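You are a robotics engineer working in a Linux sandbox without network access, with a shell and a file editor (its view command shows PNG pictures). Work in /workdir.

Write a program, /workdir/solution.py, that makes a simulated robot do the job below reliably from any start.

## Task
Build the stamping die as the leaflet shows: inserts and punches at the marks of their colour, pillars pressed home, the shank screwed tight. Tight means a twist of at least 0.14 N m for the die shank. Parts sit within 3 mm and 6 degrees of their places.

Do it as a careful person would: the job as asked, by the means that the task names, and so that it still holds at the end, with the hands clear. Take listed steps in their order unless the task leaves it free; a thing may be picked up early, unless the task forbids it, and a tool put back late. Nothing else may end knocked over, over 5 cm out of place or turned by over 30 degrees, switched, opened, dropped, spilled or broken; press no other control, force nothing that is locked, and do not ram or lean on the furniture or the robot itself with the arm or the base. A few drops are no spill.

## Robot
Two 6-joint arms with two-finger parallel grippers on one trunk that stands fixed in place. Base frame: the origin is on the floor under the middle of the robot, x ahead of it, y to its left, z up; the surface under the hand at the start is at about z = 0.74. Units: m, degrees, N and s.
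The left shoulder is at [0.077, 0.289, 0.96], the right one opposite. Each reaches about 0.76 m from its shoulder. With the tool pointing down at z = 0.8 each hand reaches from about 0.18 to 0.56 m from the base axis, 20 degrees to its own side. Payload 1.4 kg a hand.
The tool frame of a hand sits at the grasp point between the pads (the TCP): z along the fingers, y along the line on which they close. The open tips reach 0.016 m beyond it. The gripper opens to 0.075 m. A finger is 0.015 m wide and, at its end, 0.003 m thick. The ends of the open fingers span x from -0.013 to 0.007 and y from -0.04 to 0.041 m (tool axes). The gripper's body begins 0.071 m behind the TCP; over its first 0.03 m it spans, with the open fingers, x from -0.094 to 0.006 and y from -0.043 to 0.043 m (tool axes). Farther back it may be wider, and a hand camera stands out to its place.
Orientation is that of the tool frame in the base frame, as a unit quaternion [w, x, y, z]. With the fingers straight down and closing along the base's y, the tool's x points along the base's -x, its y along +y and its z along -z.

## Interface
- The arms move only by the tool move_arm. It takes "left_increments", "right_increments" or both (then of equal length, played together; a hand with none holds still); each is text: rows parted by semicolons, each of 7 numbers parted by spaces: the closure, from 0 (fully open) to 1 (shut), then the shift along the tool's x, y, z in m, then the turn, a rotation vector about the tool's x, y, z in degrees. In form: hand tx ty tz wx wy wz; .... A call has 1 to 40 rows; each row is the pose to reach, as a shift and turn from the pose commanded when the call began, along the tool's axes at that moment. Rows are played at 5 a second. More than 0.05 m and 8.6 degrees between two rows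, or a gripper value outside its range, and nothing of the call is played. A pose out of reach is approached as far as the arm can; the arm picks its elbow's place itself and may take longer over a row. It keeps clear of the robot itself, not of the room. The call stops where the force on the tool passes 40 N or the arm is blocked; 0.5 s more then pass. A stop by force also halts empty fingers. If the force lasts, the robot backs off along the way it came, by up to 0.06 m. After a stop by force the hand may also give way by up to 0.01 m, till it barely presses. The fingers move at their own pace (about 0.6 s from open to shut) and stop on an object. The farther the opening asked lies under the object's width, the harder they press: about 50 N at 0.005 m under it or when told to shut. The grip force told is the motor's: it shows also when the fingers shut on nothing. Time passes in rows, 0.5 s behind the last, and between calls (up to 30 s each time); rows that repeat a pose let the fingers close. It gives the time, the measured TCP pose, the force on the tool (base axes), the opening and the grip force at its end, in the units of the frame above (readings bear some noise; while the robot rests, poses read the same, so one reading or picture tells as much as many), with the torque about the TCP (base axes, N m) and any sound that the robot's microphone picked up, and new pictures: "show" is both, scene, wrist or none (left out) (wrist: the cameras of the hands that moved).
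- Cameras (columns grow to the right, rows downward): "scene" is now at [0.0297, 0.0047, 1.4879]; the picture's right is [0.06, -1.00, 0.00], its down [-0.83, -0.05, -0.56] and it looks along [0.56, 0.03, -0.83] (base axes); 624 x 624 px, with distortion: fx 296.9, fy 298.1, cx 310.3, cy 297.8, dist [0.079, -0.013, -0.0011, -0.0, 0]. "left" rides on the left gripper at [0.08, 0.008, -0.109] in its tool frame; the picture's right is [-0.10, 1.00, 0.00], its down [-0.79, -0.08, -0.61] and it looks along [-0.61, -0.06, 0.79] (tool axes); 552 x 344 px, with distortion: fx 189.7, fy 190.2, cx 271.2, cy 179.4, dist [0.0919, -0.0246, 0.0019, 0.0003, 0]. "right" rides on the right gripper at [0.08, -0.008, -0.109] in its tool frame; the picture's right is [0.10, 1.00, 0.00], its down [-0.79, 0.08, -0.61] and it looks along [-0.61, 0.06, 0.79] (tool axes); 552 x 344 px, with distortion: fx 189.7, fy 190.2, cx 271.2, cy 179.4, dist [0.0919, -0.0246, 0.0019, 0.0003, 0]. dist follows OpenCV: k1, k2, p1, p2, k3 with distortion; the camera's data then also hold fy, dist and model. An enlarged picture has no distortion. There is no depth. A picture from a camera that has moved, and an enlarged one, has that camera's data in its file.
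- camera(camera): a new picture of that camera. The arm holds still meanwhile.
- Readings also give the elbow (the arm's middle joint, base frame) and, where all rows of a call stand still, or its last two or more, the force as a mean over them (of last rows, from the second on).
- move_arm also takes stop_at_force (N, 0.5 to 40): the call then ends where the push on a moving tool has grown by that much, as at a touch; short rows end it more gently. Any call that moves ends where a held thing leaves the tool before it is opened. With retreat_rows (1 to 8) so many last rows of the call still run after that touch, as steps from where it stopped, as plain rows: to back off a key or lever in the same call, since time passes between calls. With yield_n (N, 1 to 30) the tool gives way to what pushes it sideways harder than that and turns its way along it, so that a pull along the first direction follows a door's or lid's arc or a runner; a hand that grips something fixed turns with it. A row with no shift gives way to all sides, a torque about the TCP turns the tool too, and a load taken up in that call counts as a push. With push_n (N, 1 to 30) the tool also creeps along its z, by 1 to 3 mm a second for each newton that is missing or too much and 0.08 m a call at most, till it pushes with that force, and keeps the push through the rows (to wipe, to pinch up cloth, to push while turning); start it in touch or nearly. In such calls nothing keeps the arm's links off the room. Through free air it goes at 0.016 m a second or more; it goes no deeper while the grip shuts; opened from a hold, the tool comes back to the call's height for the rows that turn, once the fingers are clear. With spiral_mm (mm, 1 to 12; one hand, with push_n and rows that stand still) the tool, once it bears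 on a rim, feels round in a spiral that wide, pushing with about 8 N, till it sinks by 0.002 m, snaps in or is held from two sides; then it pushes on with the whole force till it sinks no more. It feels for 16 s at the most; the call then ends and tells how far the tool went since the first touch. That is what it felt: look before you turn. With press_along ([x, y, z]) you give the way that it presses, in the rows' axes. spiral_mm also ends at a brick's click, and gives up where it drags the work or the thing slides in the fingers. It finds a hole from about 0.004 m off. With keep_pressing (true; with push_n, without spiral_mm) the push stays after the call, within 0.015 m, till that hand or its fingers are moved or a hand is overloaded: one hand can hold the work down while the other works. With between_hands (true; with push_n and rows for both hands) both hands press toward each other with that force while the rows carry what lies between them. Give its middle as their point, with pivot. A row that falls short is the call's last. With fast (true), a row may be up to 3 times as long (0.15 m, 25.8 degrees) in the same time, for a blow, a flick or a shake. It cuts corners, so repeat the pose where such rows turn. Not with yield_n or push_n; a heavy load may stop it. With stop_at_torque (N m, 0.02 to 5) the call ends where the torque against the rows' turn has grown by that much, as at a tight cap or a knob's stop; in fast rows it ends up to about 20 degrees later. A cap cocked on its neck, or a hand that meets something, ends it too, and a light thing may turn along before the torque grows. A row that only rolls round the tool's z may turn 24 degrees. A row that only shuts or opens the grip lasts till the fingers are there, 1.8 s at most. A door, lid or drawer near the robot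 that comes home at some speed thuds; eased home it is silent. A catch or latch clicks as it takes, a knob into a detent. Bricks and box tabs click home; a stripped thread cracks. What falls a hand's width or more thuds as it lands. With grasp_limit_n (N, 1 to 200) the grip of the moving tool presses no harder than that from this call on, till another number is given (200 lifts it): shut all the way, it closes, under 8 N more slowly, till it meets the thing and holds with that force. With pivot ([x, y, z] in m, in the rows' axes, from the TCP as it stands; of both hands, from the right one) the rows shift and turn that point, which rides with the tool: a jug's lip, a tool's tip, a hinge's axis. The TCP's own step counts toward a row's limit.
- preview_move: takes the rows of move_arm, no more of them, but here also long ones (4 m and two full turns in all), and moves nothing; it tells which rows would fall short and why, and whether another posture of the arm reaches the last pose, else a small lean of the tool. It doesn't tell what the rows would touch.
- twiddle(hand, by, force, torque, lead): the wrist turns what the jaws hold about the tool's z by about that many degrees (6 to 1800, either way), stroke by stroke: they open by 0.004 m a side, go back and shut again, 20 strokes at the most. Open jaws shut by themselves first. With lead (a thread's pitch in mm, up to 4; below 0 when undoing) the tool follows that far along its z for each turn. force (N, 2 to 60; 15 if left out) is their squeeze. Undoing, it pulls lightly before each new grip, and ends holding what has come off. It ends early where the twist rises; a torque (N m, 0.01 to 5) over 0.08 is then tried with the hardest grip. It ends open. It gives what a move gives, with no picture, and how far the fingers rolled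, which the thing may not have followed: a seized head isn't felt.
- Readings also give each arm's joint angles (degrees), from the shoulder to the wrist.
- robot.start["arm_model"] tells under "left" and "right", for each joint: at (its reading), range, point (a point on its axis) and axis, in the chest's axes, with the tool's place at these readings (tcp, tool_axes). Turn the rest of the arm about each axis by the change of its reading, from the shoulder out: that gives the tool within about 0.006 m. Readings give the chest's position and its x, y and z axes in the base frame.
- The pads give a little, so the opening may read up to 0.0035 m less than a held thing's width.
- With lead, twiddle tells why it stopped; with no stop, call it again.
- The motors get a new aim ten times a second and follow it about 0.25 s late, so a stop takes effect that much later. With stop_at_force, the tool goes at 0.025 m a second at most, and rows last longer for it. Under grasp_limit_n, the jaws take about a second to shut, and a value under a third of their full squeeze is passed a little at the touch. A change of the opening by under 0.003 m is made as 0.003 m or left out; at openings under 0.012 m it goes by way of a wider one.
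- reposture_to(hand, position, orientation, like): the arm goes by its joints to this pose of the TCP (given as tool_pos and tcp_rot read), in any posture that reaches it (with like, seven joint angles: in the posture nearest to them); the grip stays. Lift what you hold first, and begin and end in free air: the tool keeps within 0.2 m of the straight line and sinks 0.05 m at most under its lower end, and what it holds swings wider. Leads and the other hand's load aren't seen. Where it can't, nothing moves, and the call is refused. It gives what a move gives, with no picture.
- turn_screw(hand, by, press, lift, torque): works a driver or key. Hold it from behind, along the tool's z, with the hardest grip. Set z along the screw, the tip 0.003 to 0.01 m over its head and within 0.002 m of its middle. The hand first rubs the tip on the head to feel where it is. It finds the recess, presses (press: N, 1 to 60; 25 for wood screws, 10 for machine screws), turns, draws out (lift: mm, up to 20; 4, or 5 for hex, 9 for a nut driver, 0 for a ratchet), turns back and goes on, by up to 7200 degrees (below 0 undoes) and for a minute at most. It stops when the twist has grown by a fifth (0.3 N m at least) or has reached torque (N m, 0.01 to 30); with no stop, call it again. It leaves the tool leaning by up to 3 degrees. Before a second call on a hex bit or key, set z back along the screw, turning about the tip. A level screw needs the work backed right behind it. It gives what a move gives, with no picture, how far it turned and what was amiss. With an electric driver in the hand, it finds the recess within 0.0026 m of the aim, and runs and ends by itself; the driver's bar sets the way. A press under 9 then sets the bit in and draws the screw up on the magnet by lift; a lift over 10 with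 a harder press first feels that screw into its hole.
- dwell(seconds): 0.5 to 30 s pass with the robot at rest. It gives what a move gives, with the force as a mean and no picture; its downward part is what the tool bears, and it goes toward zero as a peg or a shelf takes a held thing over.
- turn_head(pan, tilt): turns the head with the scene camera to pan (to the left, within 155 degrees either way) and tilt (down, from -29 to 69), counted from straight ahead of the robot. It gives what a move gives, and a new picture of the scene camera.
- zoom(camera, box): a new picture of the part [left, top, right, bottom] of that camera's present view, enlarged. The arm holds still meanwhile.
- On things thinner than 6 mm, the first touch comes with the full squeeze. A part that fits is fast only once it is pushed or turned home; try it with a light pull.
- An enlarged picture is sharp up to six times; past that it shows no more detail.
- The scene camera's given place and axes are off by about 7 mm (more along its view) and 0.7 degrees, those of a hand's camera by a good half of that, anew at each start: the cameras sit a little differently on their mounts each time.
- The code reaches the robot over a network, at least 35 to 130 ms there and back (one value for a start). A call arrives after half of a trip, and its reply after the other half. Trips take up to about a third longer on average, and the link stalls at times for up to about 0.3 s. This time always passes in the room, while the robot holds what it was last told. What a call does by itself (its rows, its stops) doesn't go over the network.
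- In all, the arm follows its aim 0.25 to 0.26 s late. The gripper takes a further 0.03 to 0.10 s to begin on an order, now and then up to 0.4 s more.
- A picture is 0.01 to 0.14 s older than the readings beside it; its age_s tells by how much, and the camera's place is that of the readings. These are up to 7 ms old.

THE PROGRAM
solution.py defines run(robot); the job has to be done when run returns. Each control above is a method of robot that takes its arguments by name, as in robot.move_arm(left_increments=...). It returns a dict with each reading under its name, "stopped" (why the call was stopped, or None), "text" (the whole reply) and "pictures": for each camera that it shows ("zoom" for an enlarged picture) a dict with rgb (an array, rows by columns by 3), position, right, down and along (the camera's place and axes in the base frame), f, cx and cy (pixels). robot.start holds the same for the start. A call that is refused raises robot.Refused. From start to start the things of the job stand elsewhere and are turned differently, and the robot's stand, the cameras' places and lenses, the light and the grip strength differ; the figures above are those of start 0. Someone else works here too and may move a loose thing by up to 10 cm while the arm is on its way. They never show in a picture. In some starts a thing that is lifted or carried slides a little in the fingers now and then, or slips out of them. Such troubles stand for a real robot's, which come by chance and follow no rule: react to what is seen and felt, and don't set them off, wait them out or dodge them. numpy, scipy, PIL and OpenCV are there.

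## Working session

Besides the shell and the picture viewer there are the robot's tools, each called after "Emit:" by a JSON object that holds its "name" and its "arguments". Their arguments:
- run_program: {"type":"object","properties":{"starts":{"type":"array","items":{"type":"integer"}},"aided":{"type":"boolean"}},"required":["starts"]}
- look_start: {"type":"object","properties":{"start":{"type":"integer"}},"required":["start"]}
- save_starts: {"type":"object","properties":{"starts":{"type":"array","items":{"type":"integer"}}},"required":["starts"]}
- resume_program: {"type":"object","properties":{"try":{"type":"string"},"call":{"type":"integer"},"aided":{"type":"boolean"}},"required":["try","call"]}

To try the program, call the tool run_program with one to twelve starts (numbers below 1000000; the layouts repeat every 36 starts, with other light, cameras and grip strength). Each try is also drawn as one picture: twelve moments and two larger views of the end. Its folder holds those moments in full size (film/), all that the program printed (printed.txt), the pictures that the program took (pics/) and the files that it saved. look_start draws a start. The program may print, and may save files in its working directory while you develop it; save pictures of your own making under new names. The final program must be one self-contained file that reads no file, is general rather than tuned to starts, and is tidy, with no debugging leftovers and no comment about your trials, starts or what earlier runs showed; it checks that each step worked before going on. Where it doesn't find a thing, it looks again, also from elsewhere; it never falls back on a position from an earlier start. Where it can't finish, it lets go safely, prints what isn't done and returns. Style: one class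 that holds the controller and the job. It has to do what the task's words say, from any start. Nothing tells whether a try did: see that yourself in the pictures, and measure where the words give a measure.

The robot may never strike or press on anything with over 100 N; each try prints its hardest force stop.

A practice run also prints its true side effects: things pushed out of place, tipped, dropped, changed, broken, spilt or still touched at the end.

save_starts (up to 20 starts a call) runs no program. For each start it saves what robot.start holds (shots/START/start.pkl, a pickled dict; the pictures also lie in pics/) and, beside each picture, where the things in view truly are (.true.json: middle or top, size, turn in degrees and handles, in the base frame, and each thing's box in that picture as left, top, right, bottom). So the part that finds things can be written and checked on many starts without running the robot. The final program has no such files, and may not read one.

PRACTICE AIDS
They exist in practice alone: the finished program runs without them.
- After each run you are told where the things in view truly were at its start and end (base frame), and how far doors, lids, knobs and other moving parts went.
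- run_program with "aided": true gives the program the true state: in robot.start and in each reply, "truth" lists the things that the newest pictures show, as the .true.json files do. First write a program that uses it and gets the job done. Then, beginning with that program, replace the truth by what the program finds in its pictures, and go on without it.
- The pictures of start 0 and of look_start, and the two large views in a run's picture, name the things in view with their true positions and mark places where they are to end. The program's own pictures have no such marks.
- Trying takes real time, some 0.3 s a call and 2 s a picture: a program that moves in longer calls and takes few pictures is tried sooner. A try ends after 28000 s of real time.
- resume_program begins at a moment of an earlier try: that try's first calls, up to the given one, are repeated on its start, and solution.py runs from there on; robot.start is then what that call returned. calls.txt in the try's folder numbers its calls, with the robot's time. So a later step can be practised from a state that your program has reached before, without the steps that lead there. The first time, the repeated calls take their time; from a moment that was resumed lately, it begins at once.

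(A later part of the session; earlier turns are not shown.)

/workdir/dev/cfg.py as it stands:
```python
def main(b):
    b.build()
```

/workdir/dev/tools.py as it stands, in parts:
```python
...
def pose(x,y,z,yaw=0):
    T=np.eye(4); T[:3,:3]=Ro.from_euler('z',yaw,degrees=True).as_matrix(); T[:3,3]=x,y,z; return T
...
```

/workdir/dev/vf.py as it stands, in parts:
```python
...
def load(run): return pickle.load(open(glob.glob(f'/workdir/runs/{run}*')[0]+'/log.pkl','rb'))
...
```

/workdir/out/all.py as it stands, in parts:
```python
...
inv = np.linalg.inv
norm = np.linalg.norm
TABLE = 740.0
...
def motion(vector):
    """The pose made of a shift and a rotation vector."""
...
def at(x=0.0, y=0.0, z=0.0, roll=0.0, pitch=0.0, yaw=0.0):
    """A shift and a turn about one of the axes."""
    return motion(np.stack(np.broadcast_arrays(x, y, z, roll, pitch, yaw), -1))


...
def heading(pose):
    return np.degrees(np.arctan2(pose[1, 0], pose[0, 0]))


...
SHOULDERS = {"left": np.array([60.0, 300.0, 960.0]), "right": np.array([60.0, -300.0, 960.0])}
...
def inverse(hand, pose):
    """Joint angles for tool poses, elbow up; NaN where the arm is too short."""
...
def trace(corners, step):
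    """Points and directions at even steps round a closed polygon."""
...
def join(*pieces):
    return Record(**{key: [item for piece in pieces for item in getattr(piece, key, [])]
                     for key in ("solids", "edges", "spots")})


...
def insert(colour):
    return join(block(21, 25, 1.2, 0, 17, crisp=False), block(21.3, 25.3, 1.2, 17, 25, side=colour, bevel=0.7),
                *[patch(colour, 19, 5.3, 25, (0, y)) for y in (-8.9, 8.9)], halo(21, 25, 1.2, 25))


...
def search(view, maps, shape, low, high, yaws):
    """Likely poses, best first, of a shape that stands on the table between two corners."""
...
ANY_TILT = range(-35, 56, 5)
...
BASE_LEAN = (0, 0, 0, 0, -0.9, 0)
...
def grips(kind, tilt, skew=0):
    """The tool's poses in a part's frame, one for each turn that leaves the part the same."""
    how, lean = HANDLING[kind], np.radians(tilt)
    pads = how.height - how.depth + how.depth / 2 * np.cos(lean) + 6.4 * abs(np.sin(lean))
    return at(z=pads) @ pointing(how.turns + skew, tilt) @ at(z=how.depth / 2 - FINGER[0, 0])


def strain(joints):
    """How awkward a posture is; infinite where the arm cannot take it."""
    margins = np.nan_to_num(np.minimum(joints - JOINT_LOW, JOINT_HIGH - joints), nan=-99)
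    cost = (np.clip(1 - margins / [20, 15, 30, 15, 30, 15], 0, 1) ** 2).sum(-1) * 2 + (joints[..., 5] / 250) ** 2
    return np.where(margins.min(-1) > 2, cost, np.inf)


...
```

```bash
cd /workdir; sed 's/np.float64//g; s/  */ /g' runs/032_start11/trace.txt | awk '/STEP fit_part 3 /{f=1} f' | head -90 | cut -c1-200; python - <<'E'
import sys; sys.path.insert(0,'/workdir/dev')
from harness import *
import glob
for run in ('032_start17','032_start11'):
    f=sorted(glob.glob(f'/workdir/runs/{run}/state_*.pkl'),key=lambda s:int(s.split('_')[-1][:-4]))[-1]
    S=pickle.load(open(f,'rb'))
    print(run,[(p.kind,p.pose[:2,3].round().astype(int).tolist(),round(heading(p.pose))) for p in S['parts'] if p.pose is not None and p.state!='fitted'])
E
```

```text
[255 t492 f433] == STEP fit_part 3 True fail 0
[255 t492 f433] plan guide left cost 0.56 tilt 5 open 28
[258 t504 f433] travel [ 0. 0.5 -1.7] 
[260 t511 f433] travel [ 0.9 0.1 -1.6] 
[261 t511 f437] find_closely guide [-2. 0.6 -1.6 0.1 -0.2 -0.5] [(0.66), (0.66), (0.66), (0.67)]
[262 t513 f437] glide [-1.1 -0.3 1. ] 48.9
[263 t514 f437] glide [ 0.2 -1.7 -1. ] 33.9
[264 t516 f437] glide [1.5 0. 0.3] 35.2
[265 t516 f437] glide [0.7 1.8 0.5] 35.4
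[266 t518 f437] glide [-1.1 -0.3 -1.6] 33.3
[267 t518 f437] grasp guide w 9.5
[268 t520 f437] glide [ 1.7 -0. -0.1] 45.3
[269 t525 f437] travel [-1.6 -0.2 -0.1] 
[270 t525 f439] see_grip [ 0.6 -0.6 -1.3 0.1 0.1 -0. ] s0.82 [ 0.7 -0.6 -1.6 0. 0.3 0. ] s0.81
[270 t525 f440] see_die [-2.2 0. -1.6 0.2 0. 0. ] s0.70
[271 t526 f440] glide [-0.3 -0.6 -0. ] 64.0
[272 t528 f440] glide [-0.3 -0.4 -0.2] 58.8
[273 t529 f440] glide [-0.3 -0. -0.1] C 44.9
[273 t529 f440] enter guide left [ 0. -0. 0.]
[274 t530 f440] glide [-0.3 0.3 1. ] C 41.0
[275 t531 f440] lean [-0. -0. -4.] [315.1 11.1 780.1] [-0.7, -1.6, 5.6]
[276 t531 f440] press guide True '' 4.0 DIAG left [-0.5 0.2 -0.1] rot [ 0.2 -0.6 -0.1] 0.74
[277 t532 f440] lean [0. 0. 0.] [314.8 10.8 780.9] [-0.3, -0.1, 0.2]
[279 t535 f440] glide [-0.4 -0.1 0.1] 73.0
[281 t536 f441] see_die [-0.5 1.1 -0.3 0.1 -0. 0.1] s0.70
[281 t536 f442] inspect guide -0.65 [ 0.1 0.3 -0.7 -0.1 0. 0.2] s0.71
[281 t536 f442] == STEP fit_part 4 True fail 0
[281 t536 f442] plan guide left cost 0.66 tilt 10 open 28
[283 t544 f442] travel [-2.4 1.5 0.2] 
[284 t544 f446] find_closely guide [ 2.1 0.9 -1. -0.2 0.1 -0.5] [(0.73), (0.73), (0.72), (0.72)]
[285 t546 f446] glide [-2. 0.7 -0.2] 48.7
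[286 t547 f446] glide [-0.5 1.2 -0.1] 35.7
[287 t548 f446] glide [-1.3 -1.8 -4.3] 31.5
[288 t549 f446] glide [0.8 2.2 3.4] 39.2
[289 t550 f446] glide [0.8 0.6 1.4] 37.3
[290 t551 f446] grasp guide w 9.5
[291 t552 f446] glide [ 0.3 -0.8 -2.9] 45.1
[293 t559 f446] travel [ 1. -0.4 0.1] 
[294 t559 f448] see_grip [ 0.4 -0.4 -0.8 -0. -0.4 0.1] s0.64 [ 6.9 -0.1 -7.8 -0. 0.2 -0.3] s0.72
[294 t559 f449] see_die [ 1.5 -1.2 -0. 0.5 -0.1 -0.1] s0.73
[295 t560 f449] glide [ 0.8 -0.5 0.9] 65.0
[296 t562 f449] glide [ 0.7 -1.4 1. ] 60.1
[297 t562 f449] glide [-0.1 -1.3 1.2] 60.3
[298 t564 f449] glide [1.1 0.4 0.8] 59.9
[299 t564 f449] glide [-0.4 -1.3 0.9] 60.0
[300 t566 f449] glide [ 1.3 -0.4 13.7] C 58.8
[301 t567 f449] glide [ 1.4 -0.5 -1.1] C 60.6
[302 t568 f449] glide [ 1.1 -0.2 -1.1] 60.7
[303 t569 f449] glide [ 1.2 0.2 -1.2] 60.6
[304 t570 f449] glide [-0.5 -0.4 -0.3] 61.5
[305 t572 f449] glide [-0.9 0.2 11.9] C 57.0
[306 t573 f449] glide [-1.1 0.7 -0. ] C 60.0
[307 t574 f449] glide [0.2 0.5 0.1] 60.0
[308 t575 f449] glide [ 0.1 0.5 12.1] C 57.2
[309 t576 f449] glide [ 0.8 -0.4 -0.4] C 59.8
[310 t577 f449] glide [ 1.1 0.6 -0.1] 60.1
[311 t578 f449] glide [ 0.2 -0.9 0.8] 61.0
[312 t579 f449] glide [ 0.2 -0.9 0.6] 60.8
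[313 t580 f449] glide [ 0.1 -1.3 12. ] C 57.1
[314 t581 f449] glide [-0.4 0.1 0.6] C 60.7
[315 t583 f449] glide [-0.4 0.1 11.9] C 57.0
[316 t584 f449] glide [ 0.9 -0.9 -1.3] C 58.8
[317 t585 f449] glide [ 0.5 0.5 -0.2] 59.9
[318 t586 f449] glide [ 0.3 -0.9 11.1] C 56.2
[319 t588 f449] glide [-1.1 1.3 -0.9] C 58.3
[320 t588 f449] glide [-0.8 -0.9 -0.3] 58.9
[321 t590 f449] glide [ 1.4 0.7 -0.6] 58.5
[322 t590 f449] glide [-0.4 -0.9 0.3] 59.4
[323 t592 f449] glide [ 0.4 0.7 11.4] C 56.5
[324 t593 f449] glide [1.3 0.2 0.3] C 59.7
[325 t594 f449] glide [ 1.1 0.2 -0.2] 59.2
[326 t595 f449] glide [ 0.6 -0.5 -0.2] 59.2
[327 t597 f449] glide [ 0.5 -0.8 10.2] C 55.3
[328 t598 f449] glide [-0.7 0.3 0.2] C 58.5
[329 t599 f449] glide [-1.3 0.1 10.1] C 55.2
[330 t600 f449] glide [0. 0.9 1.2] C 59.4
[331 t601 f449] glide [ 0.5 -1.7 -0.1] 58.1
[332 t602 f449] glide [ 1.2 -0.4 -1.1] 57.2
[333 t603 f449] glide [1.3 0.4 0.1] 58.3
[334 t605 f449] glide [-0.1 -0.5 10.7] C 55.8
[335 t606 f449] glide [-1.3 0.5 2.9] C 61.7
[336 t607 f449] glide [-1.8 0.5 0.8] 59.6
[337 t608 f449] glide [-0.8 2. 0.2] 59.0
[338 t609 f449] glide [-2.3 0.5 -0.2] 58.6
[339 t610 f449] glide [-0.8 0.7 11.1] C 56.2
[339 t610 f449] enter guide left None
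[340 t611 f449] glide [ 0.2 0.8 -0. ] C 72.1
[341 t612 f449] travel [-1.8 0.2 0.1] 
[342 t612 f451] see_grip [ 2.7 -0.1 2.5 0.6 -1.5 0.6] s0.59 [ 0.1 -0.1 2.5 0.1 -10.2 -0.1] s0.74
[342 t612 f452] see_die [-1.4 1.3 -0.7 0.1 -0.1 0.3] s0.73
032_start17 [('leaflet', [691, 323], -4), ('rack', [530, -83], -89), ('shoe', [342, 60], 15), ('top plate', [527, 472], 112), ('holder', [593, 648], 149), ('red punch', [531, -125], -89), ('yellow punch', [530, -41], -89), ('blue punch', [531, -167], -89), ('grey punch', [530, -83], -89), ('shank', [531, -209], -89)]
032_start11 [('leaflet', [603, 185], -1), ('rack', [488, -185], -90), ('shoe', [338, 16], -76), ('stripper', [209, 374], 86), ('top plate', [370, 568], 81), ('holder', [331, 314], 101), ('guide', [511, 521], 11), ('spring', [245, -60], 16), ('spring', [267, -154], 7), ('bush', [224, 0], -26), ('bush', [633, -382], 0), ('pillar', [487, -59], -90), ('pillar', [487, -101], -90), ('red punch', [488, -227], -90), ('yellow punch', [487, -143], -90), ('blue punch', [489, -269], -90), ('grey punch', [488, -185], -90), ('shank', [489, -311], -90)]
```

```bash
cd /workdir/dev; python vf.py 032_start11 446 447 449 450
```

```text
(no output)
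```

View /workdir/out/m.png

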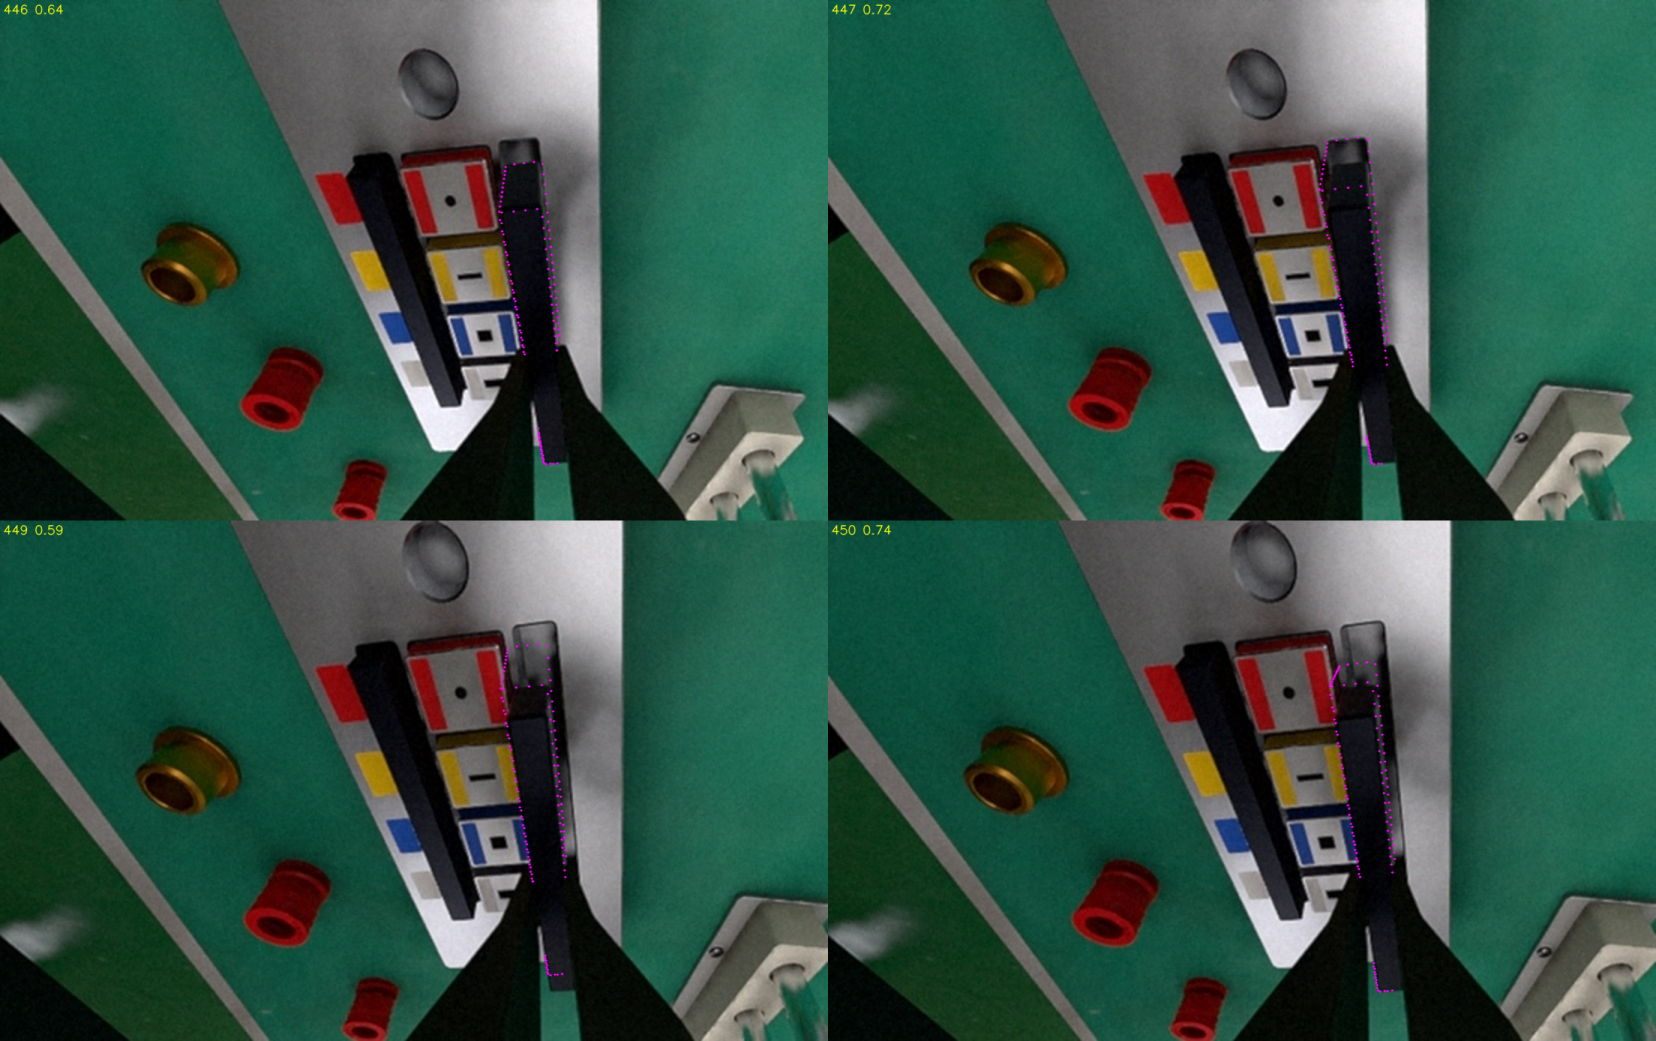

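```bash
cd /workdir; sed 's/np.float64//g; s/  */ /g' runs/032_start4/trace.txt | awk -F'[[ ]' '($2>=340&&$2<=378)||($2>=504&&$2<=528)' | grep -v "glide \[" | cut -c1-260; python - <<'E'
import re,glob,numpy as np
for d in sorted(glob.glob('/workdir/runs/03[12]*')+glob.glob('/workdir/runs/028*')):
    k=None;o=[]
    for l in open(d+'/trace.txt'):
        m=re.search(r'grasp (.*) w ',l)
        if m: k=m[1]; first=True
        m=re.search(r'\[(\d+) .* f(\d+)\] see_grip \[(.*?)\] s([\d.]+) \[(.*?)\] s([\d.]+)',l)
        if m:
            a=np.array(m[3].split(),float); b=np.array(m[5].split(),float)
            if first and (float(m[6])>float(m[4])+.03 or np.abs(b).max()>3.5): o.append(f'   {k} f{m[2]} {a} {m[4]} {b} {m[6]}')
            first=False
    print(d.split('/')[-1]); print('\n'.join(o))
E
```

```text
[341 t645 f398] grasp stripper w 55.9
[344 t654 f398] travel [-0.8 -0.5 2.2] 
[345 t654 f400] see_grip [-0.2 0.2 2.5 -0. -0.1 0. ] s0.81 [-0.2 0.2 2.6 -0. -0.2 -0. ] s0.82
[347 t657 f400] lean [0. 0. 0.] [426.8 135.8 762.4] [-0.7, 2.1, -1.4]
[349 t660 f400] plan stripper left cost 0.27 tilt 5 open 74
[350 t663 f400] travel [ 0.3 -1.4 -0. ] 
[351 t663 f403] find_closely stripper [ 1.2 0.4 1.7 -0. -0.2 -0. ] [(0.78), (0.78), (0.78)]
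[354 t668 f403] grasp stripper w 55.9
[356 t669 f403] TEXT move_arm stopped in row 6 (left hand): the held thing left the tool; the commanded pose is now the measured one
[356 t671 f403] !! play stopped in row 6 (left hand): the held thing left the tool; the commanded pose is now the measured one
[357 t672 f403] regain left False
[358 t673 f403] lean [0. 0. 0.] [387.1 117.4 843. ] [-0.4, -0.4, -0.6]
[362 t684 f403] travel [ 0.5 -0.1 0.9] 
[362 t684 f403] free_hands
[365 t684 f430] review [] [-0.5 -1.4 -2.1 0. 0.1 0.1] s0.74
[365 t684 f430] plan stripper left cost 0.91 tilt 20 open 74
[367 t697 f430] travel [-0.7 -0.2 -0.4] 
[368 t697 f434] find_closely stripper [-0.1 1. 0.8 -0. 0.2 -0.3] [(0.79), (0.79), (0.79), (0.79)]
[371 t702 f434] grasp stripper w 55.9
[373 t707 f434] travel [ 0.1 -1.6 0.8] 
[374 t707 f436] see_grip [-0.6 0.2 -0.6 -0. -0.3 -0.1] s0.79 [-0.6 0.1 -0.6 0. -0.3 -0.1] s0.79
[374 t707 f437] see_die [-1.5 1.2 0.3 0.1 0.1 0. ] s0.70
[378 t714 f437] enter stripper left [ 0. -0. 0.]
[506 t950 f477] grasp holder w 55.9
[508 t951 f477] TEXT move_arm heard: thud | stopped in row 11 (left hand): the held thing left the tool; the commanded pose is now the measured one
[508 t954 f477] !! play stopped in row 11 (left hand): the held thing left the tool; the commanded pose is now the measured one
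[509 t955 f477] regain left False
[510 t956 f477] lean [0. 0. 0.] [330. 129.5 892.2] [-0.4, -0.3, 0.0]
[514 t968 f477] travel [-0.9 -0.2 2.1] 
[514 t968 f477] free_hands
[517 t968 f486] review [] [-0.4 -1.9 -1.4 0.2 0.2 0.1] s0.80
[517 t968 f486] plan holder left cost 0.19 tilt 0 open 74
[519 t979 f486] travel [-0.8 -0.4 -0.8] 
[520 t979 f488] find_closely holder [-1.2 -1.8 0.9 -0.1 0.3 -0.2] [(0.65), (0.64)]
[526 t987 f488] grasp holder w 55.9
[528 t991 f488] travel [ 1.3 -1.7 0.2] 
028_start1
   blue insert f314 [-1.   0.3 -1.6 -0.1  0.7  0.1] 0.84 [ -0.    0.1  -5.    0.1 -15.7  -0. ] 0.78
   bush f523 [-0.7  0.5 -0.4  0.1 -0.2 -0. ] 0.67 [ 0.9  0.4 -2.4  0.  -5.3 -0. ] 0.70
028_start2

028_start3

031_start11

032_start11
   guide f448 [ 0.4 -0.4 -0.8 -0.  -0.4  0.1] 0.64 [ 6.9 -0.1 -7.8 -0.   0.2 -0.3] 0.72
032_start17
   guide f293 [-0.2  0.2 -1.1  0.6  0.2 -0. ] 0.80 [ 0.5  0.4 -2.8 -0.2  1.6  0.1] 0.84
   bush f346 [ 6.1  0.4  3.7  0.3 -0.5 -0.4] 0.83 [ 6.1  0.4  3.6  0.3 -0.6 -0.4] 0.83
032_start2

032_start3
   guide f278 [ 1.6 -0.2 -2.5 -0.3 -0.6  0.1] 0.73 [ 2.7  0.1 -4.8  0.   0.3  0.2] 0.79
032_start4
   yellow insert f243 [-1.4 -0.4  0.4  0.   0.9 -0.1] 0.85 [-2.9 -0.3  3.1  0.  -4.5  0. ] 0.86
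032_start5
   guide f313 [-0.7  0.2 -1.4 -0.2 -0.2 -0.2] 0.76 [-2.4 -0.5  3.8  0.3 -4.7 -0.8] 0.78
   bush f369 [-0.8  0.3 -2.2 -0.  -0.3  0. ] 0.69 [ 1.8  0.1 -5.6  0.1 -6.  -0. ] 0.68
   bush f378 [-0.2  0.4 -0.2  0.1  0.4 -0. ] 0.67 [ 1.2  0.2 -1.7 -0.  -4.1  0. ] 0.71
```

```bash
cd /workdir/dev; python - <<'E'
from lib import *
out={}
for n in range(18):
    T=json.load(open(f'/workdir/shots/{n}/pics/000_scene.true.json')); T=T['things'] if isinstance(T,dict) else T
    for t in T:
        k=t['name'].split()[-1]
        if k in('punch',): continue
        p=np.array(t['centre'][:2])*1000; s=min(SHOULDERS.values(),key=lambda s:norm(p-s[:2])); r=p-s[:2]
        per=90 if k=='insert' else 180
        d=abs((t['yaw']-np.degrees(np.arctan2(r[1],r[0]))+per/2)%per-per/2)
        out.setdefault(k,[]).append((round(norm(r)),round(d),n) if k!='shoe' else (n,*p.round().astype(int).tolist(),round(t['yaw'])))
for k,v in out.items(): print(k,len(v),sorted(v)[::-1][:14] if k!='shoe' else v)
E
```

```text
shoe 18 [(0, 366, 93, -148), (1, 322, 267, -132), (2, 394, -91, -152), (3, 454, -10, -83), (4, 367, 81, 172), (5, 284, 72, 92), (6, 323, 212, 124), (7, 319, 215, -49), (8, 306, 149, 173), (9, 467, 92, -25), (10, 333, 190, 90), (11, 512, 193, -76), (12, 414, 110, -89), (13, 246, 145, 79), (14, 386, 113, -85), (15, 491, 165, 173), (16, 399, 70, 127), (17, 515, 146, 15)]
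guide 36 [(656, 27, 0), (635, 38, 6), (632, 46, 1), (625, 41, 14), (594, 5, 15), (559, 64, 0), (550, 34, 13), (543, 76, 16), (531, 50, 4), (525, 44, 3), (524, 72, 10), (521, 61, 8), (518, 34, 8), (512, 1, 5)]
spring 36 [(607, 38, 10), (588, 48, 0), (572, 32, 15), (571, 69, 3), (562, 29, 1), (549, 39, 9), (522, 57, 10), (508, 12, 5), (451, 68, 13), (444, 39, 4), (415, 76, 1), (401, 10, 0), (385, 52, 5), (371, 73, 11)]
bush 36 [(701, 89, 17), (699, 77, 17), (635, 48, 16), (611, 35, 9), (596, 22, 15), (595, 34, 0), (581, 44, 11), (564, 9, 16), (563, 52, 3), (556, 49, 10), (543, 66, 8), (510, 54, 2), (493, 12, 13), (458, 0, 5)]
insert 72 [(595, 25, 0), (567, 42, 16), (530, 39, 1), (508, 36, 5), (483, 39, 15), (465, 30, 7), (454, 18, 10), (448, 10, 6), (445, 18, 15), (444, 1, 6), (437, 2, 1), (434, 43, 8), (431, 21, 17), (426, 37, 11)]
plate 18 [(395, 14, 13), (367, 74, 16), (347, 29, 8), (331, 51, 17), (330, 61, 10), (317, 61, 7), (305, 25, 3), (283, 57, 1), (266, 49, 6), (257, 85, 15), (245, 86, 0), (236, 49, 14), (227, 90, 5), (207, 66, 2)]
```

```bash
cd /workdir/dev; python - <<'E'
from lib import *
base=at(*SHOULDERS['left'])@motion(np.array(BASE_LEAN,float))@at(*-SHOULDERS['left'])
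for k in('guide','holder','red insert'):
    row=[]
    for d in range(0,91,10):
        best=0
        for R in range(440,760,10):
            for sg in(1,):
                pose=at(60+R*np.cos(.5),300+R*np.sin(.5),TABLE,yaw=28.6+sg*d)
                P=np.concatenate([pose@grips(k,t) for t in ANY_TILT])
                P=at(z=np.array([0,50.]))@P[:,None]
                if np.isfinite(strain(inverse('left',inv(base)@P)).max(1)).any(): best=R
        row.append((d,best))
    print(k,row)
E
```

```text
guide [(0, 710), (10, 710), (20, 700), (30, 680), (40, 660), (50, 640), (60, 610), (70, 570), (80, 530), (90, 520)]
holder [(0, 710), (10, 710), (20, 700), (30, 680), (40, 670), (50, 640), (60, 610), (70, 570), (80, 530), (90, 520)]
red insert [(0, 710), (10, 710), (20, 700), (30, 680), (40, 660), (50, 640), (60, 610), (70, 570), (80, 530), (90, 520)]
```

```bash
cd /workdir; cat dev/ed.py; cp -r src out/src_ctx7; python - <<'E'
import re,glob,numpy as np
o={}
for d in sorted(glob.glob('/workdir/runs/03[12]*')+glob.glob('/workdir/runs/028*')):
    for l in open(d+'/trace.txt'):
        m=re.search(r'inspect (.*?) (None|-?[\d.]+) \[(.*?)\] s([\d.]+)',l)
        if m: o.setdefault(m[1].split()[-1],[]).append((float(m[4]),*np.array(m[3].split(),float)))
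for k,v in o.items():
    v=np.array(v); print(k,len(v),'support',np.sort(v[:,0])[:5],np.median(v[:,0]),'z',v[:,3].min(),np.median(v[:,3]),v[:,3].max())
E
```

```text
def sub(f,a,b):
    f='/workdir/src/'+[n for n in __import__('os').listdir('/workdir/src') if n.startswith(f+'_')][0]
    s=open(f).read(); assert s.count(a)==1,(f,s.count(a),a); open(f,'w').write(s.replace(a,b))
def cut(f,a,z,b):
    f='/workdir/src/'+[n for n in __import__('os').listdir('/workdir/src') if n.startswith(f+'_')][0]
    s=open(f).read(); i=s.index(a); j=s.index(z,i) if z else len(s); open(f,'w').write(s[:i]+b+s[j:])
insert 29 support [0.63 0.64 0.66 0.67 0.68] 0.76 z -1.0 0.7 1.4
guide 11 support [0.47 0.61 0.7  0.7  0.71] 0.72 z -1.2 -0.9 -0.5
pillar 10 support [0.73 0.74 0.79 0.8  0.8 ] 0.805 z -0.0 0.6 1.5
stripper 5 support [0.67 0.68 0.68 0.73 0.81] 0.68 z 0.5 0.7 0.8
spring 10 support [0.62 0.79 0.79 0.8  0.8 ] 0.805 z -1.6 -0.55 0.8
bush 10 support [0.75 0.76 0.77 0.78 0.78] 0.78 z -0.5 0.25 0.9
holder 4 support [0.65 0.65 0.66 0.72] 0.655 z -0.4 -0.1 0.5
punch 16 support [0.79 0.79 0.83 0.83 0.83] 0.85 z 0.0 0.4 1.1
plate 1 support [0.75] 0.75 z -0.5 -0.5 -0.5
shank 3 support [0.74 0.74 0.75] 0.74 z 1.6 4.9 5.7
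```

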